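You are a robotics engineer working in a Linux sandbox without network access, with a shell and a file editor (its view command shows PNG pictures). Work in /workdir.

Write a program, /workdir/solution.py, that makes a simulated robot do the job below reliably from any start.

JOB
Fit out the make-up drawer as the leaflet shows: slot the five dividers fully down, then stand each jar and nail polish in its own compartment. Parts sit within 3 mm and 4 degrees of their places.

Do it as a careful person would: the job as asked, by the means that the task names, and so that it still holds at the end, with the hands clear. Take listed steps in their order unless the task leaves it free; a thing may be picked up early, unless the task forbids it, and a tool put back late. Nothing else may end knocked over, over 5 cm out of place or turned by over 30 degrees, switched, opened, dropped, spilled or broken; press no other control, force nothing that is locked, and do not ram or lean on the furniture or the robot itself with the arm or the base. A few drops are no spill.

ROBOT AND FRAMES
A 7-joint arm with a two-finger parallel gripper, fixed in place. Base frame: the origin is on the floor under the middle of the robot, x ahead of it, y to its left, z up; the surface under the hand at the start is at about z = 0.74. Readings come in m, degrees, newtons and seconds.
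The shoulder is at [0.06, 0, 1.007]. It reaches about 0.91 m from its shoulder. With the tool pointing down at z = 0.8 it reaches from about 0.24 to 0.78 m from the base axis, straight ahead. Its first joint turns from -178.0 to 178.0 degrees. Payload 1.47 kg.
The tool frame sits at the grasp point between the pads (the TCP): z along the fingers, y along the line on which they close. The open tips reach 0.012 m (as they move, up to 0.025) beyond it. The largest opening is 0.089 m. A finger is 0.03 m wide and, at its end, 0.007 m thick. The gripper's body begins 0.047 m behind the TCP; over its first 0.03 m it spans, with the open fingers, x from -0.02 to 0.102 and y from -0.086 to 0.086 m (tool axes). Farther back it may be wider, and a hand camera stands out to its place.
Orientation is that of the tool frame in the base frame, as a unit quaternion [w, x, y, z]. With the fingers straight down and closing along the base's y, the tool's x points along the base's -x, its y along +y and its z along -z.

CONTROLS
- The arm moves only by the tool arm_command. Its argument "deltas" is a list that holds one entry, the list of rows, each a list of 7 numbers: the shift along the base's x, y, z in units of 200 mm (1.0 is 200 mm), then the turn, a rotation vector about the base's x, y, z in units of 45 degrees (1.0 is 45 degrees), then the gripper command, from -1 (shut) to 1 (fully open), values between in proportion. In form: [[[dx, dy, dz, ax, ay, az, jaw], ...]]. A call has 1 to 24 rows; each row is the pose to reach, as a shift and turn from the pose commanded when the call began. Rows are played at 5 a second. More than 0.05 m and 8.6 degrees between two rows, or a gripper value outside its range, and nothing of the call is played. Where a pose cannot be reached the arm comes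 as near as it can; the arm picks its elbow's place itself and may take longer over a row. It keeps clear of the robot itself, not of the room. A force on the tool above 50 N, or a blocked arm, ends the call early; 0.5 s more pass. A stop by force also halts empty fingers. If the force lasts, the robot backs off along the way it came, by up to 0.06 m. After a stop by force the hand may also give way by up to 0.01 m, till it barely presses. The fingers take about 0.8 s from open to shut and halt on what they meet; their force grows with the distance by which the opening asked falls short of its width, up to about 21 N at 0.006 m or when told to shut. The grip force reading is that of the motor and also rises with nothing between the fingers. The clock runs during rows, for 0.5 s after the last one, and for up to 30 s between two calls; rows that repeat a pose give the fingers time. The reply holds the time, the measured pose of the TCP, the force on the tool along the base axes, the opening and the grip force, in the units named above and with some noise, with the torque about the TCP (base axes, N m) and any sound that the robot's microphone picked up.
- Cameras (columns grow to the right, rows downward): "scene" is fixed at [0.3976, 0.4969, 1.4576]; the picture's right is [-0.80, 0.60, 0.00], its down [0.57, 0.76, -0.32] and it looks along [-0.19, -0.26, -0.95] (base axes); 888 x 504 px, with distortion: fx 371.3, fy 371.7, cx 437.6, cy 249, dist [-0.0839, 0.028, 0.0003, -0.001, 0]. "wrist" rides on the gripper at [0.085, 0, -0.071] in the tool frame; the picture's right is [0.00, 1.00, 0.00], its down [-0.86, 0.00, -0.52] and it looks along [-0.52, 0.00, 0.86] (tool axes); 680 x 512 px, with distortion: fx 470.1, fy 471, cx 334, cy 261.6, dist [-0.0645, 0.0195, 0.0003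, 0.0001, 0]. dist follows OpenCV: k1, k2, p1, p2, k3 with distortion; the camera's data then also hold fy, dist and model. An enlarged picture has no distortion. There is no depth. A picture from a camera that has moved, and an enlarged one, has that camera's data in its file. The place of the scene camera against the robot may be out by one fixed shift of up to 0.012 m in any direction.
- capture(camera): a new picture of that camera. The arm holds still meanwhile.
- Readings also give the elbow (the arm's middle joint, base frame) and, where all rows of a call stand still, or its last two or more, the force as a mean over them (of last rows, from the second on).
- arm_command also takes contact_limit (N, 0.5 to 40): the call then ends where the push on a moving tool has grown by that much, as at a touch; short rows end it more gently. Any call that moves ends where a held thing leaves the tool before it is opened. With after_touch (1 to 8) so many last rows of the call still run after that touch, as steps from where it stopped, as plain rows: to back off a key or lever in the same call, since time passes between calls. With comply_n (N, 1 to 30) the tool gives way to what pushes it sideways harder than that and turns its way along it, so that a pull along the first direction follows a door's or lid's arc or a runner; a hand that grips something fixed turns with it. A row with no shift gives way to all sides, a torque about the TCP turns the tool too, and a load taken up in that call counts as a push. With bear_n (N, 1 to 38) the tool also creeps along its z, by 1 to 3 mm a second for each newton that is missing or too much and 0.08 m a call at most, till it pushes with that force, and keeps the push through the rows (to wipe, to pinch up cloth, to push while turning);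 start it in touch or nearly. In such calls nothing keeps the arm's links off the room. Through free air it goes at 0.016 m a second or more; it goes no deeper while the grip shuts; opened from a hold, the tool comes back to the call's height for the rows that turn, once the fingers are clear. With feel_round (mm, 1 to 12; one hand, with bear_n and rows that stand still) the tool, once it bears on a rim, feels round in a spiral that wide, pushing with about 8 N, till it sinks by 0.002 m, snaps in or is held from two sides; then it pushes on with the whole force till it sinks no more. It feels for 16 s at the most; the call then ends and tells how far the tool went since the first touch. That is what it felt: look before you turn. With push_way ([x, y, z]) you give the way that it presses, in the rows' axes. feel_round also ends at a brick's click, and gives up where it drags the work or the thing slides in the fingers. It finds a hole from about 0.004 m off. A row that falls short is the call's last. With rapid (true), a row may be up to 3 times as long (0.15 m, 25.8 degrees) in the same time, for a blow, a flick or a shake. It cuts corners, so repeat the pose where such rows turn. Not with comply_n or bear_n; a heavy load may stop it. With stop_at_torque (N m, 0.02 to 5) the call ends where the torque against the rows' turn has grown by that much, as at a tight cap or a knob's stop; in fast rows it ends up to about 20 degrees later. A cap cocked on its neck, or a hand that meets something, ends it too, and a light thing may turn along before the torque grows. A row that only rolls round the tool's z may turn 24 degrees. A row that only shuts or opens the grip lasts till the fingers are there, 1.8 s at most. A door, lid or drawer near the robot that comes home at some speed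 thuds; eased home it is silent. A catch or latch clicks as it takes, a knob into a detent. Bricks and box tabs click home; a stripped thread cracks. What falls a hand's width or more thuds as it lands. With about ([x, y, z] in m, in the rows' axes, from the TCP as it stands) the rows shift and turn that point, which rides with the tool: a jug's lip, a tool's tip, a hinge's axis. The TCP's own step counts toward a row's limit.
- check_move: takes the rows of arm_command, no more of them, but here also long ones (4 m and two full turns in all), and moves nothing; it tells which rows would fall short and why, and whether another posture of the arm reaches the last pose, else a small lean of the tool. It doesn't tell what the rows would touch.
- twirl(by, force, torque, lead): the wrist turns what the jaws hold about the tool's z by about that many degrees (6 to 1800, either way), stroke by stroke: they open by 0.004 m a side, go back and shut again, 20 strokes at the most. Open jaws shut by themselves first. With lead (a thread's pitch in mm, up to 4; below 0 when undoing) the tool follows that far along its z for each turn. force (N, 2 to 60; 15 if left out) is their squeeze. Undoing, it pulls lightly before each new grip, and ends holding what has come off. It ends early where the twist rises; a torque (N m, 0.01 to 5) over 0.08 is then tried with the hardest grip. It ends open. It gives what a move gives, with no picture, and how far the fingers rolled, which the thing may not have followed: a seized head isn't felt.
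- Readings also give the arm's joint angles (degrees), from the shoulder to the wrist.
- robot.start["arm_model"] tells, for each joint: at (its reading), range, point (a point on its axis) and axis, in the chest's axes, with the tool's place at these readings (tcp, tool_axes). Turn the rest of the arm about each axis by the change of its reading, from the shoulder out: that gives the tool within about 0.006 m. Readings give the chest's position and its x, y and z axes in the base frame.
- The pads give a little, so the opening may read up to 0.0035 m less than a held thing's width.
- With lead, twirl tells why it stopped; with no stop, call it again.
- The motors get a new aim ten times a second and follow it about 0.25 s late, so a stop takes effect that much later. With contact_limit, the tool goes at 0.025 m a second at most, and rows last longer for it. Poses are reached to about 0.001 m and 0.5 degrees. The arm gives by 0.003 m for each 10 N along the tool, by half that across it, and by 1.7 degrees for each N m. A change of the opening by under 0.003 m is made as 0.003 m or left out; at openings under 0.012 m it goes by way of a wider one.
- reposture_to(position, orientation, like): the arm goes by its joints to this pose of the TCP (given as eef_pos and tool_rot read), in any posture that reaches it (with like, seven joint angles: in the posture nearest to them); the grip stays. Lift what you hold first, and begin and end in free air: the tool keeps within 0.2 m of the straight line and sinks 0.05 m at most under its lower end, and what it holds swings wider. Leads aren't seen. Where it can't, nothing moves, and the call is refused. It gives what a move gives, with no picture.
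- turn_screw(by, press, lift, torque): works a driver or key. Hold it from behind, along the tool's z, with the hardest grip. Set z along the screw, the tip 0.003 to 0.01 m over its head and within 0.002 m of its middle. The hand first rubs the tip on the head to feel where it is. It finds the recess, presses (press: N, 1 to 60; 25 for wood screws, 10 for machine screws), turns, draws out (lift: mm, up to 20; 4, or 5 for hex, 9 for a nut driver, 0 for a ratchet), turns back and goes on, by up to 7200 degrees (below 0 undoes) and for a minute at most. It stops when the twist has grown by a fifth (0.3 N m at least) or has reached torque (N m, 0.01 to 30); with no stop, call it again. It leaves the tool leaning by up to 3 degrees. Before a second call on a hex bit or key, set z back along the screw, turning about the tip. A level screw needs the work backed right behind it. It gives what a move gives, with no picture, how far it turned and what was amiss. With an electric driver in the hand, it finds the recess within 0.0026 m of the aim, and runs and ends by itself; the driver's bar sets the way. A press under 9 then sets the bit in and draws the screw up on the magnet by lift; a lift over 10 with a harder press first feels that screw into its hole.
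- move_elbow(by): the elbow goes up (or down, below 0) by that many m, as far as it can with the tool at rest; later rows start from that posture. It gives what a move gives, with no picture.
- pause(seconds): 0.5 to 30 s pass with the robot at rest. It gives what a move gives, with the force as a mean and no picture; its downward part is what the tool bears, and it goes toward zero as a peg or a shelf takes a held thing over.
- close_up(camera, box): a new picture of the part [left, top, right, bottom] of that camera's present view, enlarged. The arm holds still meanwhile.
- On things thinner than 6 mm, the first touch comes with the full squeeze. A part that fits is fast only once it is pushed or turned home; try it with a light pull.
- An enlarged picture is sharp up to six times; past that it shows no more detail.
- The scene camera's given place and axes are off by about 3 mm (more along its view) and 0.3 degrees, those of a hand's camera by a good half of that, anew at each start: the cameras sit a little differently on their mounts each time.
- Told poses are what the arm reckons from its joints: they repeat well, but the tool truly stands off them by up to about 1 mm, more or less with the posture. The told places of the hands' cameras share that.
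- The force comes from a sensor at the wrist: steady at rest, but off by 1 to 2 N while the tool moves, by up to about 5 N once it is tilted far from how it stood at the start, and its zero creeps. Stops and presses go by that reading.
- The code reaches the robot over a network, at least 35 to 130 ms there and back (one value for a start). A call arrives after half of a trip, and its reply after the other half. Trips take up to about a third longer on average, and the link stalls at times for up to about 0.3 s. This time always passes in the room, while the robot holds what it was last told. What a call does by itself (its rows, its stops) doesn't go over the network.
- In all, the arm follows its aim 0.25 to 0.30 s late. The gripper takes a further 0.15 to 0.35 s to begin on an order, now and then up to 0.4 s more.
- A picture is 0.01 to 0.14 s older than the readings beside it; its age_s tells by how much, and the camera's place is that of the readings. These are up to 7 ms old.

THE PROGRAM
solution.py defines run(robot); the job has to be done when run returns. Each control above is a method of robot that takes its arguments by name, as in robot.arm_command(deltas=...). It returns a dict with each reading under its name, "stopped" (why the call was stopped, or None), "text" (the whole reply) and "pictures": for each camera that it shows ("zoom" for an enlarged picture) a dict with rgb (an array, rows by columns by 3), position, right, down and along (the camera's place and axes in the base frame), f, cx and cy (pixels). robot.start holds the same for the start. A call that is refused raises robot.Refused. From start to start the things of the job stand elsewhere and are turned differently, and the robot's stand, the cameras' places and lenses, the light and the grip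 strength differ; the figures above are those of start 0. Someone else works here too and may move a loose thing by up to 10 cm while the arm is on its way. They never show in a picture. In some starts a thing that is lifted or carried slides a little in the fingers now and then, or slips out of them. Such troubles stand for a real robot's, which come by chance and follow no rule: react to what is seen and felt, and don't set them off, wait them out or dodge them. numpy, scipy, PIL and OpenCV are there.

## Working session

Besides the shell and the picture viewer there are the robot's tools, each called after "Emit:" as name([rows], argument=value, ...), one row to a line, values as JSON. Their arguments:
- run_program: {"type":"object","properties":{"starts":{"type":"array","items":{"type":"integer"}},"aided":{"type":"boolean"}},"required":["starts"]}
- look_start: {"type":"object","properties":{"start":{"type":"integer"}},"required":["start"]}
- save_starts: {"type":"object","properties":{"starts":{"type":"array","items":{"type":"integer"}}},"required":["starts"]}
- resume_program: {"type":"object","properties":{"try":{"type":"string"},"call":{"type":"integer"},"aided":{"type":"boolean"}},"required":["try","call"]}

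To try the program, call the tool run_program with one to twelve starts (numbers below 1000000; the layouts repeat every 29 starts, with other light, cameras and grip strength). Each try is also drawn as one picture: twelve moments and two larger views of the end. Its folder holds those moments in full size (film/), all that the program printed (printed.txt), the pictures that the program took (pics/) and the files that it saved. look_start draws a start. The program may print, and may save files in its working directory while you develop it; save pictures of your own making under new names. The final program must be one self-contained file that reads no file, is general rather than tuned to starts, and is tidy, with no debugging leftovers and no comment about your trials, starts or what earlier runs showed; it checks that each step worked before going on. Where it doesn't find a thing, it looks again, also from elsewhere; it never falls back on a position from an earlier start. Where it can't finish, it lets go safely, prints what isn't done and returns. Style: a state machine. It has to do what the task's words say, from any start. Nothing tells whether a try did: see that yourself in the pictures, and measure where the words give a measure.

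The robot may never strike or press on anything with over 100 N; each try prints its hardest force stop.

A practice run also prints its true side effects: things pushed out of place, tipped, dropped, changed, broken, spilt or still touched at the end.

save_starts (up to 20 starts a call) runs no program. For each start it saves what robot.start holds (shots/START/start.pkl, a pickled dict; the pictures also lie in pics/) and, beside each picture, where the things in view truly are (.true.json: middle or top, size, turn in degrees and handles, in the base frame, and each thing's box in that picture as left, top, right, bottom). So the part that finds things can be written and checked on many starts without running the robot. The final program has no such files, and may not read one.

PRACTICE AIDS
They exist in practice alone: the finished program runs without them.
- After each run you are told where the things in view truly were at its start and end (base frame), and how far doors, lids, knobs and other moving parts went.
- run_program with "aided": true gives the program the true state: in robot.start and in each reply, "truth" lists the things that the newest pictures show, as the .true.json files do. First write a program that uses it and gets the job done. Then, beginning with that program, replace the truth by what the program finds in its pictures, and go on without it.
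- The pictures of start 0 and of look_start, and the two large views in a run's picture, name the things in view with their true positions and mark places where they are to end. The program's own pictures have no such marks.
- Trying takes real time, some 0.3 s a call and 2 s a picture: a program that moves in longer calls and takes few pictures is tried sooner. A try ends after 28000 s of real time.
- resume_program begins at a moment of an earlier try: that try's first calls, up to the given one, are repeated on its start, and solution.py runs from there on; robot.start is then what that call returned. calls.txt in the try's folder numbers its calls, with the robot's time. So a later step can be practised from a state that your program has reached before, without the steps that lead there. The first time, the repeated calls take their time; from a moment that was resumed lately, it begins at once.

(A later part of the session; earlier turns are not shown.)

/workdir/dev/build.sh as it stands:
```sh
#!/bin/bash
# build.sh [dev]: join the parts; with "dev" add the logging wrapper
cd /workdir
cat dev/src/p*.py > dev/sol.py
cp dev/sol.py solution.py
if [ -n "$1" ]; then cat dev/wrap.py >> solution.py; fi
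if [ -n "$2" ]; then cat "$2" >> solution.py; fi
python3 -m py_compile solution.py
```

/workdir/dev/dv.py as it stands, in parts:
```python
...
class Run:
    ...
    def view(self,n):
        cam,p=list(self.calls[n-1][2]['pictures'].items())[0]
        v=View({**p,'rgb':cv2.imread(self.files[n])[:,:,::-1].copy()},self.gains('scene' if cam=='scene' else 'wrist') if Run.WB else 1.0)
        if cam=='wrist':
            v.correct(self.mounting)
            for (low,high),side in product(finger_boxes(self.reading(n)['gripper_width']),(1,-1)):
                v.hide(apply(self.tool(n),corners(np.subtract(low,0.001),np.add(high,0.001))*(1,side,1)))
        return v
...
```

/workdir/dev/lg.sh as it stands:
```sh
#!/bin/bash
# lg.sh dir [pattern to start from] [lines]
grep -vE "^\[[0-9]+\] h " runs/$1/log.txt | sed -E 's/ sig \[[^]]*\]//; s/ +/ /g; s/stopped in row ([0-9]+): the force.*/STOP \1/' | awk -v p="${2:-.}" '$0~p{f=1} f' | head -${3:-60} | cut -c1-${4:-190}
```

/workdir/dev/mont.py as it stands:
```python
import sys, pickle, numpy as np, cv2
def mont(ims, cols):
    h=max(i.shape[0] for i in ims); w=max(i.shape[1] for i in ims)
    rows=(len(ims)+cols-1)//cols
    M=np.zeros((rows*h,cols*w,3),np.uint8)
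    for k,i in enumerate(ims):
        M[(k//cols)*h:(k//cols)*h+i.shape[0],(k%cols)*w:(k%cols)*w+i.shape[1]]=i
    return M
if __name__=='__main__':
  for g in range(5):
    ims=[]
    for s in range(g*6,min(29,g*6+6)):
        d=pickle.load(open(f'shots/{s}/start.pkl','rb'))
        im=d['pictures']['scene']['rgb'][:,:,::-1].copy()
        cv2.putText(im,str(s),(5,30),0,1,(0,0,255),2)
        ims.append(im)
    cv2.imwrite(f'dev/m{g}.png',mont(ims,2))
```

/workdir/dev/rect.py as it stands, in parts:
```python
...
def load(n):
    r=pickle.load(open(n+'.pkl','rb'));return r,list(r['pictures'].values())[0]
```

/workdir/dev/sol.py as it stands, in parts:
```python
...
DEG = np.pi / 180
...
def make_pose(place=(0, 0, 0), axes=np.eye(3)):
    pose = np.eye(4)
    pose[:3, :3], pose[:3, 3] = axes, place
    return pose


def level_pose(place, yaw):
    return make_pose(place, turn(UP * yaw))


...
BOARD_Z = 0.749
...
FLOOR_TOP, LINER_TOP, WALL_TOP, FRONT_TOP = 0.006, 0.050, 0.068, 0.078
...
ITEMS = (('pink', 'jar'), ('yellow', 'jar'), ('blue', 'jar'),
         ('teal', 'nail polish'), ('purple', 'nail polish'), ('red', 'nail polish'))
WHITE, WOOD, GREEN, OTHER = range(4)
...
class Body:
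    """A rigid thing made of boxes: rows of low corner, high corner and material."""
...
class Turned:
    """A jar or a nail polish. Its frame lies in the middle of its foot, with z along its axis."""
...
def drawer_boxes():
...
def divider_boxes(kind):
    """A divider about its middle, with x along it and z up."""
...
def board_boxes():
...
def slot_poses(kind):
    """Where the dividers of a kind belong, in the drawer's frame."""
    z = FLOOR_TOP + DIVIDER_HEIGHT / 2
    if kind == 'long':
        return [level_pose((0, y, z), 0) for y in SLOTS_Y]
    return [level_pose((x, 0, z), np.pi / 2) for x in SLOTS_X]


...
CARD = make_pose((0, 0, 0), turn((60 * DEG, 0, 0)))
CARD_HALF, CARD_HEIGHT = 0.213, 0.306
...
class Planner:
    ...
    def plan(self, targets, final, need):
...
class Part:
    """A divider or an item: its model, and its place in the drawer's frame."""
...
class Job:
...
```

View /workdir/runs/025_start331/film.png

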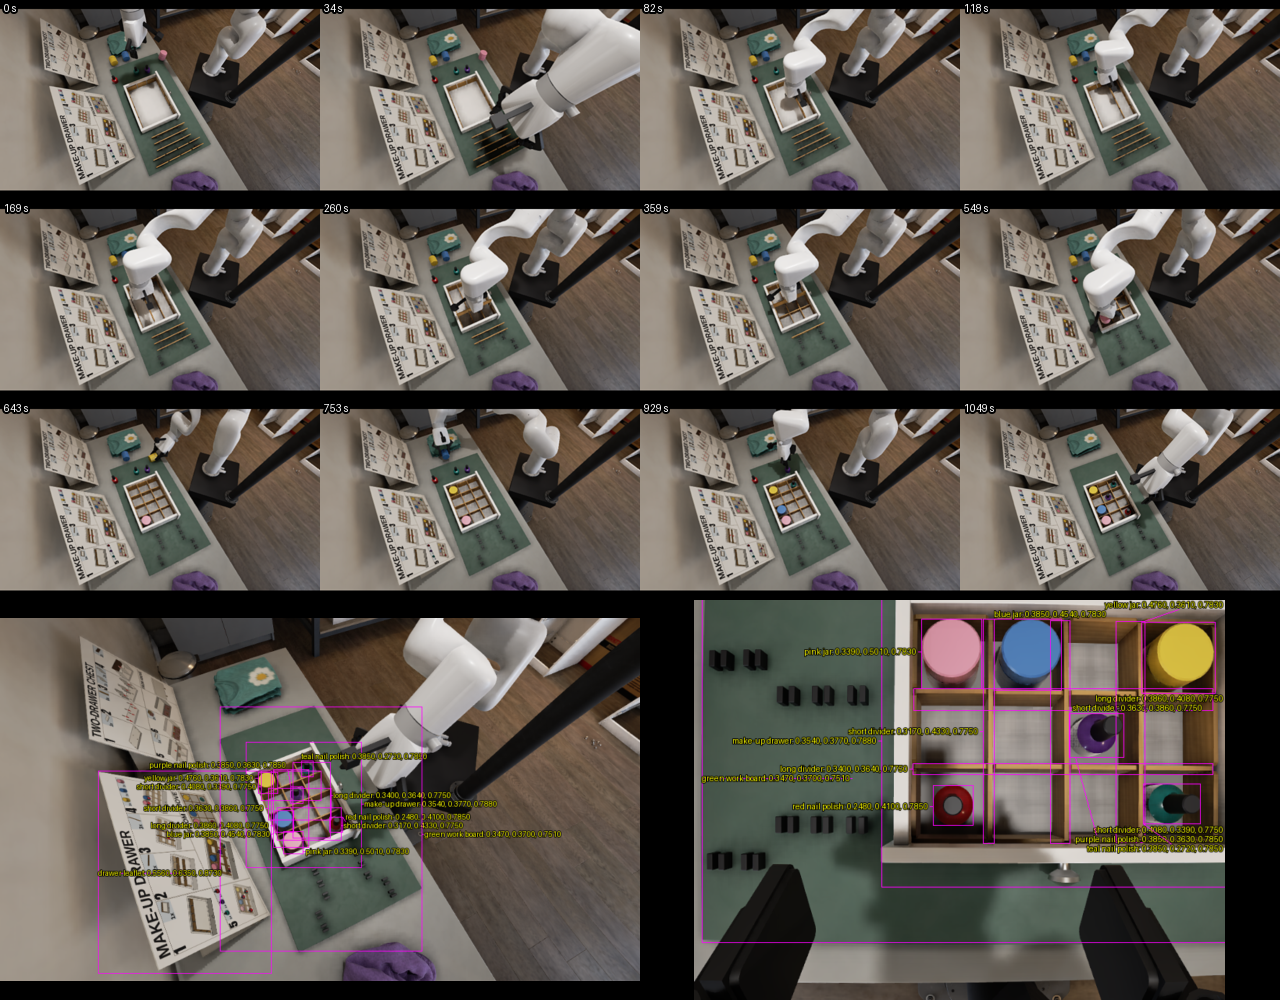

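```bash
cd /workdir; dev/lg.sh 025_start357 "survey_items" 110 230; echo; grep -n "TROUBLE" -B12 runs/025_start331/log.txt | cut -c1-220 | tail -30
```

```text
[312] == survey_items pink jar
[318] drawer Fit([298.3 512.4 749.6] yaw -44.80 tilt 0.06 sup 0.83 n 216)
[318] locate pink jar Fit([651.7 336.6 768.6] yaw 137.43 tilt 89.23 sup 1.00 n 60)
[318] locate yellow jar Fit([474.7 200.1 750.4] yaw 0.01 tilt 1.33 sup 0.77 n 66)
[318] locate blue jar Fit([382.9 131.5 746.3] yaw -0.94 tilt 14.60 sup 0.90 n 91)
[318] locate teal nail polish Fit([463. 361.9 748.3] yaw 0.00 tilt 0.68 sup 0.89 n 149)
[318] locate purple nail polish Fit([562.5 411.5 751.9] yaw -0.00 tilt 2.21 sup 0.91 n 153)
[318] locate red nail polish Fit([423.1 316. 758.9] yaw 0.12 tilt 5.90 sup 0.82 n 139)
[318] == find_item pink jar
[325] locate pink jar Fit([654. 336.6 765.7] yaw 140.36 tilt 89.50 sup 0.98 n 118)
[325] == plan_move pink jar
[325] move False P([680.3 310. 777.5] yaw 147.32 tilt 151.9) P([492.2 275.2 787. ] yaw 74.85 tilt 156.0) 0.071 [12.9949 3.482 36.8841] 66 False
[325] == pick_item pink jar
[331] hover Fit([653.9 336. 764.5] yaw -41.02 tilt 90.00 sup 0.97 n 58)
[331] refined P([653.9 336. 764.5] yaw -40.85 tilt 90.0)
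[335] TROUBLE pick_item the fingers met something
[335] == recover pink jar
[336] == find_item pink jar
[346] locate pink jar Fit([653.9 336.7 765.5] yaw -39.98 tilt 91.58 sup 1.00 n 120)
[346] == plan_move pink jar
[346] move False P([679.7 310.3 777.5] yaw 146.95 tilt 151.9) P([492.2 275.2 787. ] yaw 74.85 tilt 156.0) 0.071 [12.9949 3.482 36.8841] 66 False
[346] == pick_item pink jar
[353] hover Fit([654. 335.6 764.5] yaw -38.76 tilt 90.00 sup 0.97 n 58)
[353] refined P([654. 335.7 764.4] yaw -37.93 tilt 90.0)
[357] TROUBLE pick_item the fingers met something
[357] == recover pink jar
[358] == find_item yellow jar
[364] locate yellow jar Fit([474.6 199. 748.3] yaw -0.00 tilt 0.52 sup 0.95 n 114)
[364] == plan_move yellow jar
[364] move True P([465. 194. 814.6] yaw 30.00 tilt 180.0) P([401.2 488.7 820.7] yaw 0.20 tilt 180.0) 0.071 [-9.5263 -5.5 65.7264] 0 False
[364] == pick_item yellow jar
[368] hover Fit([474.2 199.2 749. ] yaw -0.00 tilt 0.00 sup 0.92 n 41)
[368] refined P([474.4 199.3 748.9] yaw -0.00 tilt 0.0)
[372] gripped R([464.9 193.8 814.9] F[0.0, 0.5, 0.2] T[-0.08, 0.0, 0.01] w48.6 ff27.3 )
[373] == leave_edge yellow jar
[373] == carry_item yellow jar
[376] drawer Fit([299.1 511.3 749.4] yaw -44.86 tilt 0.08 sup 0.91 n 138)
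[378] == set_item yellow jar
[381] set P([413. 487.6 755.4] yaw -44.88 tilt 0.4) [-0.049 0.0522 0.3529] R([402.1 487.2 821.1] F[-0.1, 0.7, 0.3] T[-0.13, 0.0, 0.01] w48.6 ff28.0 STOP 8
[383] == check_item yellow jar
[388] drawer Fit([298.3 511. 748.7] yaw -44.95 tilt 0.05 sup 0.83 n 105)
[388] placed yellow jar Fit([412.6 487.5 755. ] yaw -44.95 tilt 0.00 sup 0.85 n 46) [0.0001 0.0006 0. ]
[388] == find_item blue jar
[393] locate blue jar Fit([381.9 132.7 746.1] yaw 43.00 tilt 17.19 sup 0.89 n 107)
[393] == plan_move blue jar
[393] move False P([373.8 122.8 797.9] yaw -130.20 tilt 174.8) P([421.1 211.6 802.3] yaw 30.00 tilt 168.0) 0.071 [ 3.0618 -0. 53.2987] 12 False
[393] == pick_item blue jar
[397] hover Fit([383.7 130.7 747.4] yaw 49.73 tilt 17.53 sup 0.70 n 42)
[397] refined P([382.2 132.5 746.4] yaw 49.73 tilt 17.2)
[401] gripped R([373.4 122.4 798.3] F[-0.1, 0.3, 0.1] T[-0.06, 0.01, 0.0] w48.6 ff28.0 )
[402] == leave_edge blue jar
[402] inward 0.1282
[403] == carry_item blue jar
[409] == set_item blue jar
[412] set P([423.3 213.7 748.7] yaw 0.06 tilt 0.3) [-0.3711 0.5665 -0.3156] R([421. 212.3 802. ] F[-0.2, 0.2, 0.4] T[-0.06, -0.01, 0.0] w48.6 ff27.6 STOP 8
[414] == find_item blue jar
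[420] locate blue jar Fit([423.3 214.6 748.7] yaw -0.00 tilt 0.68 sup 1.00 n 120)
[420] == plan_move blue jar
[420] move True P([423.8 214.6 814.7] yaw 30.00 tilt 180.0) P([320.2 578.9 820.7] yaw 60.05 tilt 180.0) 0.071 [ 0. 0. 65.7264] 0 False
[420] == pick_item blue jar
[424] hover Fit([423.8 214.6 749. ] yaw -0.00 tilt 0.00 sup 0.00 n 0)
[424] TROUBLE pick_item the blue jar has moved
[424] == recover blue jar
[425] == find_item blue jar
[430] locate blue jar Fit([476.7 291.4 749.6] yaw 0.00 tilt 0.75 sup 0.97 n 115)
[430] TROUBLE find_item the blue jar has moved
[430] == recover blue jar
[430] == find_item teal nail polish
[437] locate teal nail polish Fit([462.5 362.5 750.1] yaw -0.00 tilt 0.78 sup 0.81 n 138)
[437] == plan_move teal nail polish
[437] move True P([462.1 361.9 811. ] yaw 45.00 tilt 180.0) P([322.5 397.2 817. ] yaw 45.05 tilt 180.0) 0.0382 [ 0. 0. 61.9949] 0 False
[437] == pick_item teal nail polish
[442] hover Fit([461.7 361.6 749.1] yaw -0.00 tilt 0.00 sup 0.76 n 37)
[442] refined P([461.9 361.8 749.1] yaw -0.00 tilt 0.0)
[446] gripped R([462.1 362.3 811. ] F[-0.1, 0.3, 0.5] T[-0.07, -0.05, 0.0] w17.1 ff28.0 )
[447] == leave_edge teal nail polish
[447] == carry_item teal nail polish
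[450] drawer Fit([298.8 511.5 749.1] yaw -44.98 tilt 0.02 sup 0.87 n 72)
[452] == set_item teal nail polish
[455] set P([322.8 398. 754.8] yaw -44.82 tilt 0.2) [-0.1403 0.3702 -0.1946] R([322.6 398.1 816.8] F[-0.4, 0.3, 0.5] T[-0.11, -0.04, 0.0] w17.1 ff27.4 STOP 9
[457] == check_item teal nail polish
[462] drawer Fit([298.5 511.3 748.9] yaw -44.93 tilt 0.15 sup 0.97 n 154)
[462] placed teal nail polish Fit([322. 397.3 755. ] yaw -44.93 tilt 0.00 sup 0.88 n 46) [-0.0003 -0.0006 0. ]
[462] == find_item purple nail polish
[473] locate purple nail polish Fit([561.6 410.8 750.6] yaw -0.00 tilt 0.31 sup 0.86 n 147)
[473] == plan_move purple nail polish
[473] move True P([561.4 410.8 811.1] yaw 45.00 tilt 180.0) P([321.5 488.3 817. ] yaw 45.07 tilt 180.0) 0.0382 [ 0. 0. 61.9949] 0 False
[473] == pick_item purple nail polish
[479] hover Fit([561.4 410.3 749.1] yaw -0.00 tilt 0.00 sup 0.89 n 38)
[479] refined P([561.5 410.5 749.2] yaw -0.00 tilt 0.0)
[483] gripped R([561.1 410.8 811.6] F[-0.2, 0.4, 0.4] T[-0.06, -0.02, 0.0] w17.1 ff27.7 )
[484] == leave_edge purple nail polish
[484] == carry_item purple nail polish
[488] drawer Fit([298.9 510.8 748.6] yaw -45.04 tilt 0.01 sup 0.87 n 100)
[490] == set_item purple nail polish
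[493] set P([322.1 488.6 755.5] yaw -44.97 tilt 0.0) [0.27 0.7757 0.5051] R([322.1 488.6 817.5] F[0.1, 0.1, 0.6] T[-0.05, -0.01, 0.0] w17.1 ff27.5 STOP 8
[495] == check_item purple nail polish
[500] drawer Fit([298.6 511. 748.7] yaw -44.82 tilt 0.10 sup 0.89 n 166)
[500] placed purple nail polish Fit([321.9 487.9 755. ] yaw -44.82 tilt 0.00 sup 0.76 n 45) [0.0003 0. 0. ]
[500] == find_item red nail polish
[505] locate red nail polish Fit([421.2 318.3 749.7] yaw -64.39 tilt 1.04 sup 0.85 n 132)
[505] == plan_move red nail polish
[505] move True P([421.4 317.6 811. ] yaw -0.00 tilt 180.0) P([184.7 534.7 817. ] yaw 45.18 tilt 180.0) 0.0382 [ 0. 0. 61.9949] 0 False
[505] == pick_item red nail polish
[509] hover Fit([420.9 317.5 749.1] yaw -0.00 tilt 0.00 sup 0.87 n 39)
[509] refined P([421.2 317.6 749.1] yaw -0.00 tilt 0.0)
[513] gripped R([421.3 317.8 811.5] F[0.1, 0.3, 0.2] T[-0.06, -0.04, 0.0] w17.1 ff27.7 )
[514] == leave_edge red nail polish
[514] == carry_item red nail polish
[517] drawer Fit([298.6 511.7 748.5] yaw -44.77 tilt 0.08 sup 0.91 n 73)

393-[598] locate purple nail polish Fit([464.9 174.3 750.2] yaw 0.01 tilt 1.41 sup 0.76 n 130 sig [0.19 0.24 0.3  0.48 0.38 0.1 ])
394-[598] == plan_move purple nail polish
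395-[598] move True P([465.5 173.6 811. ] yaw 30.00 tilt 180.0) P([383.6 362.6 817. ] yaw 44.11 tilt 180.0) 0.0382 [ 0.      0.     61.9949] 0 False
396-[598] == pick_item purple nail polish
397-[603] hover Fit([465.  173.2 749.1] yaw 0.00 tilt 0.00 sup 0.85 n 38 sig [0.1  0.09 0.05 0.02 0.02 0.02])
398-[603] refined P([465.4 173.4 749.1] yaw -0.00 tilt 0.0)
399-[607] gripped R([465.4 173.3 810.7] F[0.4, 0.1, 0.4] T[-0.05, 0.03, -0.01] w16.6 ff20.7 )
400-[608] == leave_edge purple nail polish
401-[608] == carry_item purple nail polish
402-[611] drawer Fit([360.9 386.1 749.3] yaw -45.93 tilt 0.04 sup 0.92 n 99 sig [0.06 0.11 0.12 0.08 0.07 0.05])
403-[613] == set_item purple nail polish
404-[614] set P([383.2 362.9 775.3] yaw -45.95 tilt 0.2) [-0.3043  0.165  20.3054] R([383.4 362.8 837.3] F[0.4, 0.3, 0.2] T[-0.02, 0.04, -0.01] w15.7 ff21.3 stopped in row 14: the force on the tool changed by as much as 
405:[614] TROUBLE set_item something is in the way of the purple nail polish
```

```bash
cd /workdir; dev/lg.sh 025_start357 "\\[517\\]" 80 230 | grep -A40 "pink" | head -60; python3 - <<'E'
import pickle,numpy as np
s,c=pickle.load(open('runs/025_start357/calls.pkl','rb'))
for i in (333,334,335,355,356,357):
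    n,kw,r=c[i-1]; print(i,n,r['eef_pos'],r['force'],r['torque'],r['gripper_width'],r['stopped'])
E
ls runs/025_start357/pics | sed -n 30,80p | tr '\n' ' '
```

```text
[15] plan {'pink': (-0.0975, 0.0635), 'yellow': (0.0975, 0.0635), 'blue': (-0.0325, 0.0635), 'teal': (0.0975, -0.0635), 'purple': (0.0325, 0.0), 'red': (-0.0975, -0.0635)}
[17] leaflet P([807.7 367.8 740. ] yaw -44.70 tilt 0.0) 0.7791
[17] == find_rack 
[21] board Fit([282.8 496.2 748.9] yaw -45.09 tilt 0.25 sup 0.88 n 464)
[21] == find_divider long divider
[23] divider Fit([ 52.8 725.9 769.4] yaw 45.16 tilt 0.02 sup 1.00 n 82)
[23] == pick_divider long divider
[30] hover Fit([ 53.4 725.4 769.3] yaw 45.09 tilt 0.04 sup 1.00 n 48)
[32] gripped R([ 52.3 725. 793.3] F[0.1, -0.3, 0.0] T[0.03, -0.02, -0.03] w3.8 ff26.1 )
[34] == carry_divider long divider
[34] == free_slots long divider
[37] == slot_divider long divider
[38] drawer Fit([299. 511.2 748.6] yaw -44.86 tilt 0.03 sup 0.92 n 54)
[76] seated -0.2119 0 [0.0836 0.6137 0. ]
[78] == find_divider long divider
[82] divider Fit([ 77. 701.3 769.5] yaw 45.12 tilt 0.05 sup 1.00 n 84)
[82] == pick_divider long divider
[88] hover Fit([ 77.2 701.1 769.4] yaw 45.08 tilt 0.01 sup 1.00 n 52)
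[90] gripped R([ 77. 702.1 794.7] F[0.1, -0.3, 0.2] T[0.01, -0.02, -0.02] w3.8 ff25.9 )
[92] == carry_divider long divider
[92] == free_slots long divider
[95] == slot_divider long divider
[96] drawer Fit([298.8 511.3 749.2] yaw -44.81 tilt 0.23 sup 0.89 n 101)
[133] seated 1.128 0 [0. 0. 0.]
[135] == find_divider short divider
[139] divider Fit([101. 677.3 769.4] yaw 45.12 tilt 0.00 sup 1.00 n 50)
[139] == pick_divider short divider
[145] hover Fit([101.3 677.1 769.1] yaw 45.07 tilt 0.01 sup 1.00 n 45)
[147] gripped R([100.5 677.6 794.4] F[-0.4, -0.1, 0.6] T[-0.02, -0.07, -0.01] w3.8 ff26.2 )
[149] == carry_divider short divider
[149] == free_slots short divider
[152] == slot_divider short divider
[153] drawer Fit([299.5 511.6 749.7] yaw -44.81 tilt 0.08 sup 0.87 n 87)
[190] seated 0.7282 0 [0.0833 0.2742 0. ]
[192] == find_divider short divider
[196] divider Fit([124.8 653.5 769.4] yaw 45.10 tilt 0.00 sup 1.00 n 50)
[196] == pick_divider short divider
[202] hover Fit([125.3 652.9 769.3] yaw 45.09 tilt 0.00 sup 1.00 n 46)
[204] gripped R([125.4 652.8 793.2] F[-0.1, 0.2, 0.2] T[-0.06, 0.0, 0.01] w3.8 ff25.7 )
[206] == carry_divider short divider
[206] == free_slots short divider
--
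[312] == survey_items pink jar
[318] drawer Fit([298.3 512.4 749.6] yaw -44.80 tilt 0.06 sup 0.83 n 216)
[318] locate pink jar Fit([651.7 336.6 768.6] yaw 137.43 tilt 89.23 sup 1.00 n 60)
[318] locate yellow jar Fit([474.7 200.1 750.4] yaw 0.01 tilt 1.33 sup 0.77 n 66)
[318] locate blue jar Fit([382.9 131.5 746.3] yaw -0.94 tilt 14.60 sup 0.90 n 91)
[318] locate teal nail polish Fit([463. 361.9 748.3] yaw 0.00 tilt 0.68 sup 0.89 n 149)
[318] locate purple nail polish Fit([562.5 411.5 751.9] yaw -0.00 tilt 2.21 sup 0.91 n 153)
[318] locate red nail polish Fit([423.1 316. 758.9] yaw 0.12 tilt 5.90 sup 0.82 n 139)
[318] == find_item pink jar
[325] locate pink jar Fit([654. 336.6 765.7] yaw 140.36 tilt 89.50 sup 0.98 n 118)
[325] == plan_move pink jar
333 arm_command [0.6846, 0.2971, 0.8046] [-2.3, 1.4, 4.4] [-0.14, 0.17, -0.07] 0.0711 None
334 arm_command [0.6849, 0.2982, 0.8033] [-0.1, 0.9, 0.3] [-0.05, 0.02, 0.0] 0.0707 stopped in row 3: the force on the tool changed by as much as was asked; the commanded pose now lies on the row's line, as far along as the tool got
335 arm_command [0.6898, 0.285, 0.8301] [0.1, 0.7, -0.1] [-0.1, 0.02, 0.03] 0.0707 None
355 arm_command [0.6852, 0.2954, 0.803] [-0.1, 1.5, 0.8] [-0.1, 0.01, 0.0] 0.0707 None
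356 arm_command [0.6812, 0.3084, 0.7792] [-0.1, 0.9, 0.9] [-0.11, 0.04, 0.01] 0.0707 stopped in row 9: the force on the tool changed by as much as was asked; the commanded pose now lies on the row's line, as far along as the tool got
357 arm_command [0.6858, 0.295, 0.806] [0.2, 0.6, -0.1] [-0.08, 0.03, 0.04] 0.0707 None
036_wrist.png 047_wrist.json 047_wrist.png 102_wrist.json 102_wrist.png 109_wrist.json 109_wrist.png 119_wrist.json 119_wrist.png 168_wrist.json 168_wrist.png 174_wrist.json 174_wrist.png 183_wrist.json 183_wrist.png 231_wrist.json 231_wrist.png 237_wrist.json 237_wrist.png 246_wrist.json 246_wrist.png 296_wrist.json 296_wrist.png 303_wrist.json 303_wrist.png 310_wrist.json 310_wrist.png 359_wrist.json 359_wrist.png 361_wrist.json 361_wrist.png 365_wrist.json 365_wrist.png 369_wrist.json 369_wrist.png 375_wrist.json 375_wrist.png 386_wrist.json 386_wrist.png 391_wrist.json 391_wrist.png 399_wrist.json 399_wrist.png 408_wrist.json 408_wrist.png 410_wrist.json 410_wrist.png 415_wrist.json 415_wrist.png 423_wrist.json 423_wrist.png awk: warning: escape sequence `\[' treated as plain `['
awk: warning: escape sequence `\]' treated as plain `]'
```

```bash
cd /workdir; cat dev/crop.py | head -40; grep -n "capture" runs/025_start357/calls.txt | sed -n 28,50p | cut -c1-150; ls runs/025_start357/film
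```

```text
import sys; sys.path.insert(0,'/workdir/dev')
from dv import *
# crop.py run name call  (run name call)... : last wrist views before the call, round the item
ims=[]
a=sys.argv[1:]
for d,name,n in zip(a[::3],a[1::3],a[2::3]):
    r=Run('runs/'+d); ns=[k for k in r.files if k<=int(n)][-3:]
    t=[t for k in ns for t in r.truth(k) if t['name'].startswith(name)][-1]
    for k in ns:
        v=r.view(k); c=v.project(np.array(t['centre'])).astype(int).clip(0,700)
        im=cv2.copyMakeBorder(v.rgb[:,:,::-1].astype(np.uint8),400,400,400,400,0)[c[1]+275:c[1]+525,c[0]+275:c[0]+525]
        ims.append(im)
cv2.imwrite('/tmp/m.png',mont(ims,6))
321:321 446.9 s capture
325:325 452.9 s capture
331:331 463.2 s capture
341:341 479.2 s capture
346:346 485.9 s capture
353:353 496.6 s capture
362:362 513.0 s capture
364:364 516.0 s capture
368:368 521.5 s capture
376:376 536.0 s capture
388:388 555.1 s capture
391:391 559.1 s capture
393:393 562.8 s capture
397:397 571.3 s capture
418:418 609.8 s capture
420:420 612.7 s capture
424:424 617.9 s capture
428:428 622.5 s capture
430:430 625.4 s capture
433:433 630.2 s capture
437:437 635.3 s capture
442:442 642.4 s capture
450:450 655.0 s capture
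00_0s.png
01_34s.png
02_79s.png
03_112s.png
04_157s.png
05_247s.png
06_340s.png
07_521s.png
08_610s.png
09_716s.png
10_884s.png
11_999s.png
```

View /workdir/runs/025_start357/film.png

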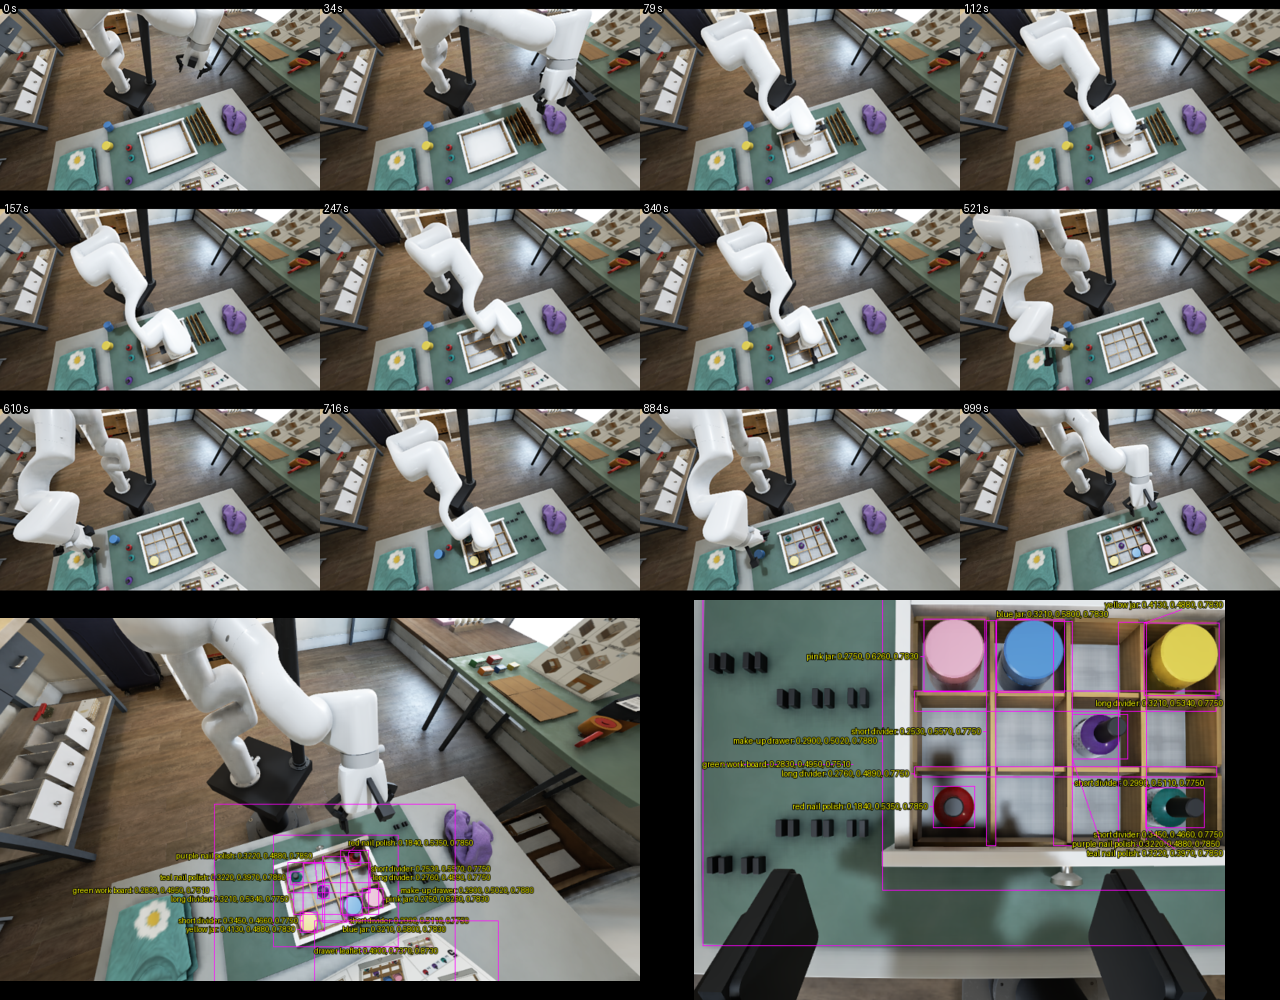

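```bash
cd /workdir; python3 - <<'E'
import sys; sys.path.insert(0,'/workdir/dev')
from dv import *
r=Run('runs/025_start357')
ims=[r.view(k).rgb[:,:,::-1].astype(np.uint8) for k in (321,325,331,353)]
cv2.imwrite('/tmp/m.png',mont(ims,2))
E
grep -n "pink" -A6 runs/025_start357/log.txt | sed -E 's/ sig \[[^]]*\]//; s/ +/ /g' | awk -F'[][]' '$2>520' | head -30 | cut -c1-200
```

```text
362:[529] == find_item pink jar
363:[539] locate pink jar Fit([653.9 336.1 764.7] yaw -39.40 tilt 90.63 sup 1.00 n 120)
364:[539] == plan_move pink jar
365-[539] move False P([676.8 314.7 778.8] yaw 142.02 tilt 165.9) P([387.7 245.5 787.9] yaw 77.62 tilt 168.0) 0.071 [14.2814 1.8802 31.1726] 78 False
366:[539] == pick_item pink jar
367-[545] hover Fit([654. 335.6 764.5] yaw 53.09 tilt 90.00 sup 0.98 n 59)
368-[545] refined P([654. 335.8 764.5] yaw 129.80 tilt 90.0)
369-[549] gripped R([676.7 314.7 779.2] F[0.1, 0.3, 0.3] T[-0.07, 0.0, 0.0] w48.6 ff27.8 )
370:[550] == leave_edge pink jar
371:[550] == carry_item pink jar
372:[556] == set_item pink jar
373-[559] set P([394.3 275.7 773.8] yaw -156.52 tilt 90.2) [-0.0881 -0.2036 0.3024] R([387.8 245.2 788.1] F[-0.1, 0.1, 0.7] T[-0.08, 0.0, -0.01] w48.6 ff27.5 stopped in row 8: the force on the tool ch
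374:[561] == find_item pink jar
375:[567] locate pink jar Fit([392.5 277.5 773.7] yaw -102.61 tilt 91.82 sup 0.97 n 116)
376:[567] == plan_move pink jar
377-[567] move False P([382.9 232.9 783.9] yaw 77.75 tilt 135.0) P([378.4 251.3 794.5] yaw 165.00 tilt 135.0) 0.071 [10.4132 0. 45.5127] 45 False
378:[567] == pick_item pink jar
379-[571] hover Fit([391.9 277.4 773.5] yaw -103.42 tilt 90.00 sup 0.73 n 44)
380-[571] refined P([392.3 277.3 773.4] yaw -101.11 tilt 90.0)
381-[575] gripped R([382.9 232. 784.8] F[0.1, 0.0, 0.1] T[-0.02, 0.0, 0.01] w47.9 ff27.3 )
382:[576] == leave_edge pink jar
383:[576] == carry_item pink jar
384:[581] == set_item pink jar
385-[584] set P([388.5 248.8 749.9] yaw -0.01 tilt 0.2) [0.0333 0.227 0.8577] R([378.5 251.4 795.4] F[0.0, -0.3, 0.3] T[-0.01, 0.03, 0.0] w47.9 ff27.4 stopped in row 7: the force on the tool changed b
386:[586] == find_item pink jar
387:[592] locate pink jar Fit([393.1 247.9 748.9] yaw 0.00 tilt 0.69 sup 0.97 n 116)
388:[592] == plan_move pink jar
389-[592] move True P([382.7 245.3 814.7] yaw 15.00 tilt 180.0) P([274.4 614.3 820.7] yaw 90.17 tilt 180.0) 0.071 [-10.6252 -2.847 65.7264] 0 False
390:[592] == pick_item pink jar
391-[596] hover Fit([392.8 248. 749. ] yaw -0.00 tilt 0.01 sup 0.97 n 45)
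```

View /tmp/m.png

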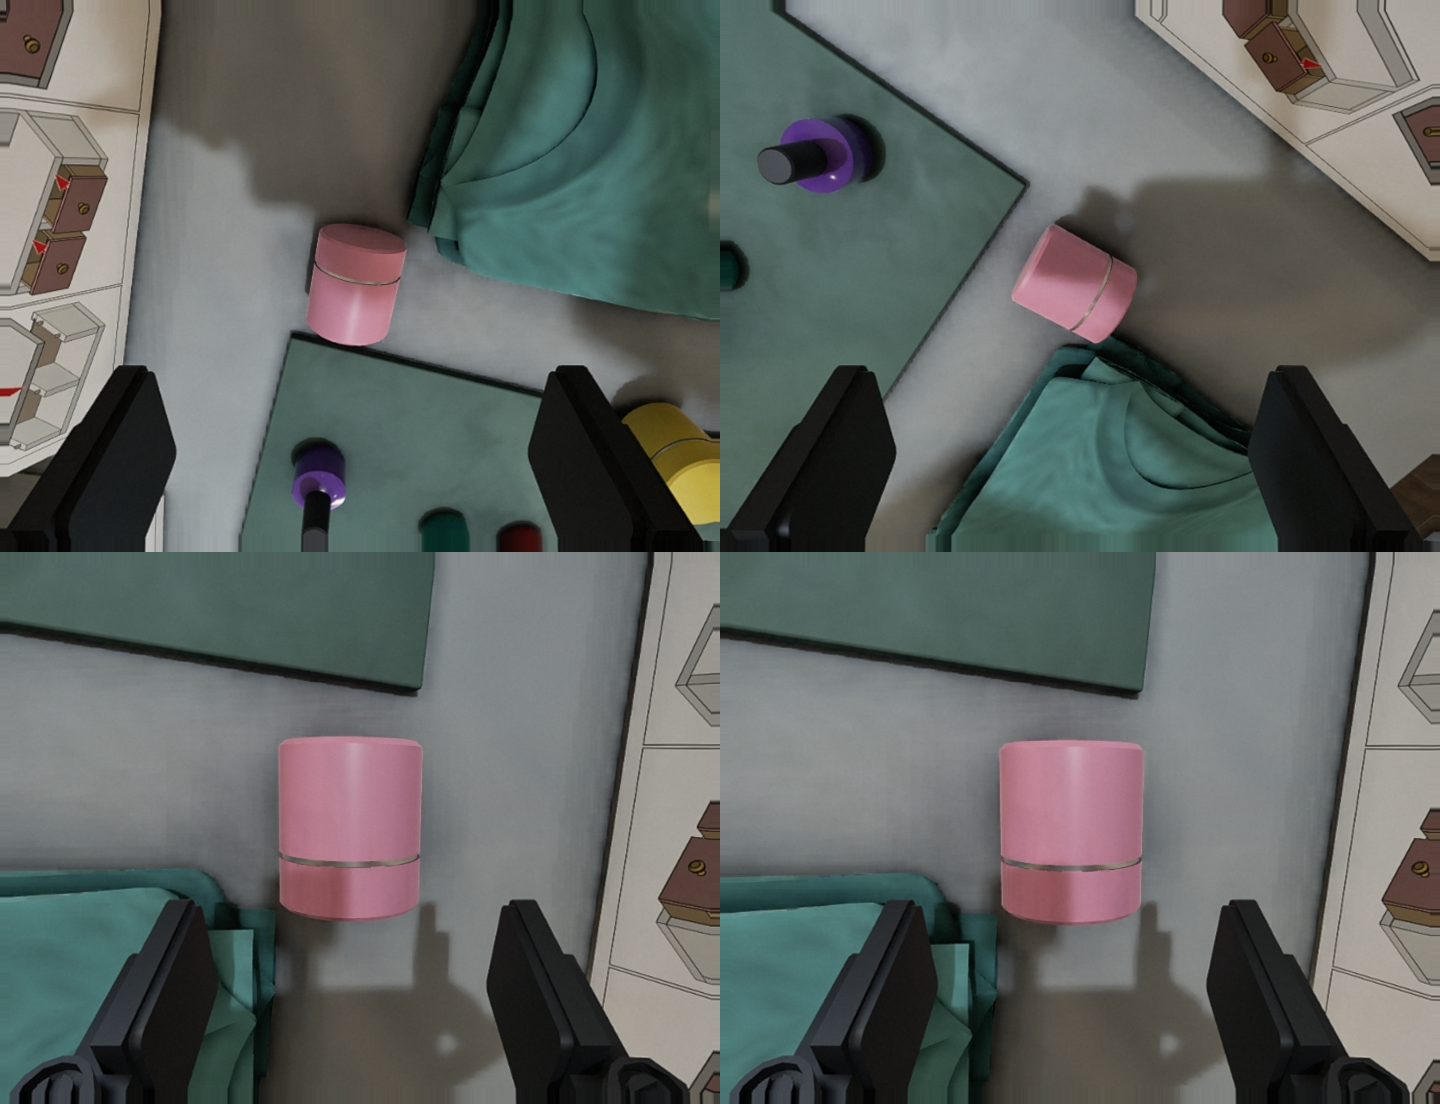

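```bash
cd /workdir; grep -n "TROUBLE\|TEXT" runs/023_start347/log.txt | head -5 | cut -c1-200; cat dev/xitem.py; cat dev/li.py; cat dev/x5.py | head -40
```

```text
352:[532] TROUBLE carry_item stopped in row 8: the held thing left the tool; the commanded pose is now the measured one
357:[544] TROUBLE find_item the red nail polish has moved
363:[550] TROUBLE plan_move there is no way to take it
369:[556] TROUBLE plan_move there is no way to take it
375:[562] TROUBLE plan_move there is no way to take it


# ======== practice only: let go of an item somewhere over the drawer
_play = Arm.play
_DROP = {'job': None, 'seen': set(), 'rng': None}


def _drop_play(self, path, **options):
    job = _DROP['job']
    if job and job.hold is not None and job.part in job.items and job.move.final and not job.move.slight and job.part.name not in _DROP['seen'] and len(path) <= 24:
        local = [apply(invert(job.drawer.pose), p[:3, 3]) for p in path]
        over = [i for i, p in enumerate(local) if abs(p[0]) < 0.16 and abs(p[1]) < 0.12]
        if over and job.part.colour_wanted:
            n = max(1, int(_DROP['rng'].choice(over[:max(1, len(over) - 3)])) - 1)
            _DROP['seen'].add(job.part.name)
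            wide = self.opening + 0.008
            rows = [[*((p[:3, 3] - self.aim[:3, 3]) / 0.2), *(turn_vector(p[:3, :3] @ self.aim[:3, :3].T) / (45 * DEG)),
                     -1.0 if i < n - 1 else 2 * wide / FULL_OPENING - 1] for i, p in enumerate(path[:n + 4])]
            self.reading = self.robot.arm_command(deltas=[np.array(rows).tolist()])
            self.aim = self.pose
            self.asked = wide
            note('DROPPED', job.part.name, local[n] * 1e3)
            return 'let go: the held thing left the tool'
    return _play(self, path, **options)


Arm.play = _drop_play
_init, _recover = Job.__init__, Job.recover


def _drop_init(self, robot):
    _init(self, robot)
    _DROP['job'] = self
    _DROP['rng'] = np.random.default_rng(int(robot.start['pictures']['scene']['rgb'].astype(np.int64).sum()))


def _drop_recover(self):
    if self.part and self.part.failures >= 5:
        self.part.picks = 99
    return _recover(self)


Part.colour_wanted = True
Job.__init__, Job.recover, Job.MOST_TROUBLES = _drop_init, _drop_recover, 60
import sys; sys.path.insert(0,'/workdir/dev')
from dv import *
for d in sorted(glob.glob('runs/%s_*'%sys.argv[1])):
    r=Run(d); D=r.fitpose('drawer'); D[2,3]=BOARD_Z; print('==',d)
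    L=r.log.split('\n'); cur={}
    for i,l in enumerate(L):
        m=re.match(r'\[(\d+)\] DROPPED (\w+) (jar|nail polish)',l)
        if not m: continue
        n=int(m.group(1)); name=m.group(2)+' '+m.group(3)
        t=next((t for k in range(n+1,len(r.calls)+1) if isinstance(r.calls[k-1][2],dict) and r.calls[k-1][2].get('pictures') for t in r.truth(k) if t['name']==name),None)
        ev=[]; part=''
        for x in L[i+2:]:
            mm=re.match(r'\[\d+\] == \w+ (.*)',x)
            if mm: part=mm.group(1)
            if part==name:
                if 'TROUBLE' in x: ev.append({'has moved':'mv','no way':'NOWAY','met some':'MET','not where':'nw','not found':'nf','between':'BETW','left the':'LEFT','in the way':'INWAY','does not stand':'NOTSTAND'}.get(next((k for k in ('has moved','no way','met some','not where','not found','between','left the','in the way','does not stand') if k in x),''),x[-40:]))
                if '] move ' in x: ev.append('F' if 'move True' in x else 'm')
        print('  ',n,name,(apply(invert(D),t['centre'])*1e3).round() if t else None,'tilt',t and t.get('tilt',0),' '.join(ev))
WHICH = lambda rng: {0, 1, 2, 3, 4}
Job.survey_items = lambda self: self.withdraw
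Job.report = lambda self: print('dividers done', [d.done for d in self.dividers], len(self.troubles))
```

```bash
cd /workdir; ls dev/x*.py; for f in dev/x1.py dev/x2.py dev/x3.py dev/x4.py; do echo "-- $f"; head -30 $f; done
```

```text
dev/x1.py
dev/x2.py
dev/x3.py
dev/x4.py
dev/x5.py
dev/xdrop.py
dev/xitem.py
-- dev/x1.py


def _run(robot):
    arm = Arm(robot)
    seat = make_pose((0.3378, 0.3566, 0.7996), axes_from(heading(133.88 * DEG), -UP))
    arm.aim = shifted(seat, UP * 0.09) if gap(arm.pose, shifted(seat, UP * 0.09))[0] < 0.002 else arm.pose
    ex = seat[:3, 0]
    def rd(tag):
        R = seat[:3, :3]
        r = arm.reading
        note(tag, 'pos', ((arm.pose[:3, 3] - seat[:3, 3]) @ R * 1e3).round(1), 'F', (np.array(r['force']) @ R).round(2), 'T', (np.array(r['torque']) @ R).round(3), r['stopped'] or '')
    def go(x, h, tag=''):
        p = shifted(seat, ex * x / 1e3 + UP * h / 1e3)
        arm.play(arm.line(p, 0.003) + [p] * 3)
        rd('%s x=%.1f h=%.1f' % (tag, x, h))
    go(0, 70); go(0, 70)
    for h in (65, 63, 62, 61, 60, 59):
        go(0, h)
    for x in (-0.5, -1, -1.5, -2, -2.5, -3, -3.5):
        go(x, 59)
    go(-1.6, 59)
    for h in (55, 50, 46, 44, 42, 40, 35, 25, 15, 5, 2, 1, 0, -1, -2, -3):
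        go(-1.6, h)
    arm.view()
    arm.grip(0.014)
    arm.move(shifted(arm.aim, UP * 0.06))
    arm.view()
-- dev/x2.py


# data collection: close views of each item, by the true places
def _collect(job, robot):
    T = {}
    for n, k, r in robot.calls:
        if isinstance(r, dict):
            for t in r.get('truth', []):
                T[t['name']] = t
    note('COLLECT')
    job.look(job.in_drawer(0.2, -0.06, 0), 0.45, job.back - np.pi / 2, 31 * DEG)
    try:
        job.look(job.in_drawer(0.42, 0.27, 0.07), 0.47, job.back, 62 * DEG)
    except Trouble as e:
        note('no second leaflet view', e)
    for n, k, r in robot.calls:
        if isinstance(r, dict):
            for t in r.get('truth', []):
                T[t['name']] = t
    for colour, kind in ITEMS:
        t = T.get(colour + ' ' + kind)
        if t is None:
            note('unseen', colour)
            continue
        c = np.array(t['centre'])
        az = np.arctan2(c[1], c[0] - 0.06)
        for d in (-50, 50):
            try:
                job.look(c, 0.27, az + d * DEG, 0)
                note('ITEMVIEW', colour)
-- dev/x3.py


# data collection: several views of each placed item
def _check(self):
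    part = self.part
    view = self.look(self.in_drawer(*part.place[:2, 3] * 0.6, 0.04), 0.24, self.back, 31 * DEG)
    self.track_drawer(view)
    self.misplacement(part, view)
    note('CHECKVIEW', part.name)
    part.done = True
    part.model.pose = self.drawer.pose @ part.place
    return self.choose


def _inspect(self):
    for dist, side, lean in ((0.3, 0, 31), (0.3, 90, 31), (0.3, 0, 10), (0.3, 90, 10), (0.3, -90, 10)):
        view = self.look(self.in_drawer(0, 0, 0.04), dist, self.back + side * DEG, lean * DEG)
        self.track_drawer(view)
        note('ALLVIEW')
    self.inspected = True
    return self.choose


Job.check_item, Job.inspect = _check, _inspect
-- dev/x4.py
WHICH = lambda rng: {int(rng.choice([0, 0, 1, 1, 2, 2, 3, 4]))}
_rec = Job.recover


def _recover(self):
    _rec(self)
    if not _DROP['seen']:
        return self.choose
    spot = self.part.model.pose[:3, 3]
    note('SPOT', self.part.model.pose, [d.done for d in self.dividers], self.dividers.index(self.part))
    self.look(spot, 0.42, self.back, 31 * DEG)
    for side in (-90, 0, 90):
        self.look(spot, 0.33, self.back + side * DEG, 0)
    return None


Job.recover = _recover
```

```bash
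cd /workdir; grep -E "board Fit|mounting|leaflet|plan \{" runs/023_start347/log.txt | cut -c1-220; grep "drawer Fit" runs/023_start347/log.txt | tail -1; cat > dev/mkresume.py <<'E'
import sys,re,pickle,numpy as np
# mkresume.py run "pending colours": an extra that restores the job's knowledge after the dividers
d='runs/'+sys.argv[1]; log=open(d+'/log.txt').read()
start,_=pickle.load(open(d+'/calls.pkl','rb'))
def pose(pat,last=True):
    ms=list(re.finditer(pat+r'\(\[([^\]]*)\] yaw (\S+)',log)); 
    return [([float(v)/1e3 for v in m.group(1).split()],float(m.group(2))) for m in ms]
mount=[float(v) for v in re.search(r'mounting \[([^\]]*)\]',log).group(1).split()]
print(f'''

# ======== practice only: take up a job after its dividers
_init0 = Job.__init__
def _init1(self, robot):
    robot.start.setdefault('arm_model', {start['arm_model']!r})
    robot.start.setdefault('chest position', {start['chest position']!r})
    _init0(self, robot)
    P = lambda p, z=None: level_pose((p[0][0], p[0][1], z or p[0][2]), p[1] * DEG)
    self.arm.mounting = np.array({mount}) * np.r_[[1e-3] * 3, [DEG] * 3]
    self.arm.asked = self.arm.opening
    self.drawer = Body(drawer_boxes(), P({pose('drawer Fit')[-1]}, BOARD_Z))
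    self.board = Body(board_boxes(), P({pose('board Fit')[-1]}, BOARD_Z))
    for p in {pose('leaflet P')}:
        self.leaflets.append(Body(np.array([(-CARD_HALF, 0, -0.1, CARD_HALF, CARD_HEIGHT, 0, OTHER)]), P(p) @ CARD))
    pose = P({pose('leaflet P')[0]})
    self.arm.free_radius = pose[:3, 3] @ pose[:3, 1] - 0.07
    self.plan = {re.search(r'plan (\\{.*)',log).group(1) if False else re.search(r"plan ([{].*)",log).group(1)}
    for kind in ('long', 'short'):
        for slot in slot_poses(kind):
            self.dividers.append(Part(kind + ' divider', kind, Body(divider_boxes(kind), self.drawer.pose @ slot), slot, True))
    for colour, kind in ITEMS:
        place = make_pose((*self.plan[colour], FLOOR_TOP))
        done = colour not in {sys.argv[2].split()!r}
        self.items.append(Part(colour + ' ' + kind, kind, Turned(colour, kind, self.drawer.pose @ place if done else None), place, done))
    self.drawer_found = self.calibrated = self.surveyed = True
Job.__init__ = _init1
''')
E
sed -i 's/{re.search(r.plan (\\\\{.\*).,log).group(1) if False else re.search(r"plan (\[{\].\*)",log).group(1)}/{plan}/; s/^mount=/plan=re.search(r"plan ([{].*)",log).group(1)\nmount=/' dev/mkresume.py; python3 dev/mkresume.py 023_start347 red > /tmp/extra.py && dev/build.sh dev /tmp/extra.py; tail -25 /tmp/extra.py | cut -c1-200
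```

```text
[12] mounting [ 0.6   0.48 -1.63  0.17  0.19  0.07]
[12] == read_leaflet 
[14] leaflet P([384.9 657.5 740. ] yaw -45.55 tilt 0.0) 0.8716
[15] plan {'pink': (-0.0975, 0.0635), 'yellow': (0.0975, 0.0635), 'blue': (-0.0325, 0.0635), 'teal': (0.0975, -0.0635), 'purple': (0.0325, 0.0), 'red': (-0.0975, -0.0635)}
[17] leaflet P([772.4 333.7 740. ] yaw -45.15 tilt 0.0) 0.8312
[21] board Fit([229.9 480.1 748.4] yaw -46.14 tilt 0.14 sup 0.91 n 482 sig [0.05 0.1  0.13 0.08 0.03 0.01])
[512] drawer Fit([246.1 494.9 748.5] yaw -46.15 tilt 0.03 sup 0.86 n 139 sig [0.07 0.07 0.13 0.08 0.07 0.04])
_init0 = Job.__init__
def _init1(self, robot):
    robot.start.setdefault('arm_model', {'at': [79.65, -19.89, 0.24, 119.66, 0.11, 80.24, -100.14], 'range': [[-175.0, 175.0], [-116.0, 118.0], [-175.0, 175.0], [-3.0, 181.0], [-175.0, 175.0], [-95.0,
    robot.start.setdefault('chest position', [0.0, -0.0002, 1.007])
    _init0(self, robot)
    P = lambda p, z=None: level_pose((p[0][0], p[0][1], z or p[0][2]), p[1] * DEG)
    self.arm.mounting = np.array([0.6, 0.48, -1.63, 0.17, 0.19, 0.07]) * np.r_[[1e-3] * 3, [DEG] * 3]
    self.arm.asked = self.arm.opening
    self.drawer = Body(drawer_boxes(), P(([0.24609999999999999, 0.49489999999999995, 0.7485], -46.15), BOARD_Z))
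    self.board = Body(board_boxes(), P(([0.2299, 0.4801, 0.7484], -46.14), BOARD_Z))
    for p in [([0.38489999999999996, 0.6575, 0.74], -45.55), ([0.7724, 0.3337, 0.74], -45.15)]:
        self.leaflets.append(Body(np.array([(-CARD_HALF, 0, -0.1, CARD_HALF, CARD_HEIGHT, 0, OTHER)]), P(p) @ CARD))
    pose = P(([0.38489999999999996, 0.6575, 0.74], -45.55))
    self.arm.free_radius = pose[:3, 3] @ pose[:3, 1] - 0.07
    self.plan = {'pink': (-0.0975, 0.0635), 'yellow': (0.0975, 0.0635), 'blue': (-0.0325, 0.0635), 'teal': (0.0975, -0.0635), 'purple': (0.0325, 0.0), 'red': (-0.0975, -0.0635)}
    for kind in ('long', 'short'):
        for slot in slot_poses(kind):
            self.dividers.append(Part(kind + ' divider', kind, Body(divider_boxes(kind), self.drawer.pose @ slot), slot, True))
    for colour, kind in ITEMS:
        place = make_pose((*self.plan[colour], FLOOR_TOP))
        done = colour not in ['red']
        self.items.append(Part(colour + ' ' + kind, kind, Turned(colour, kind, self.drawer.pose @ place if done else None), place, done))
    self.drawer_found = self.calibrated = self.surveyed = True
Job.__init__ = _init1
```

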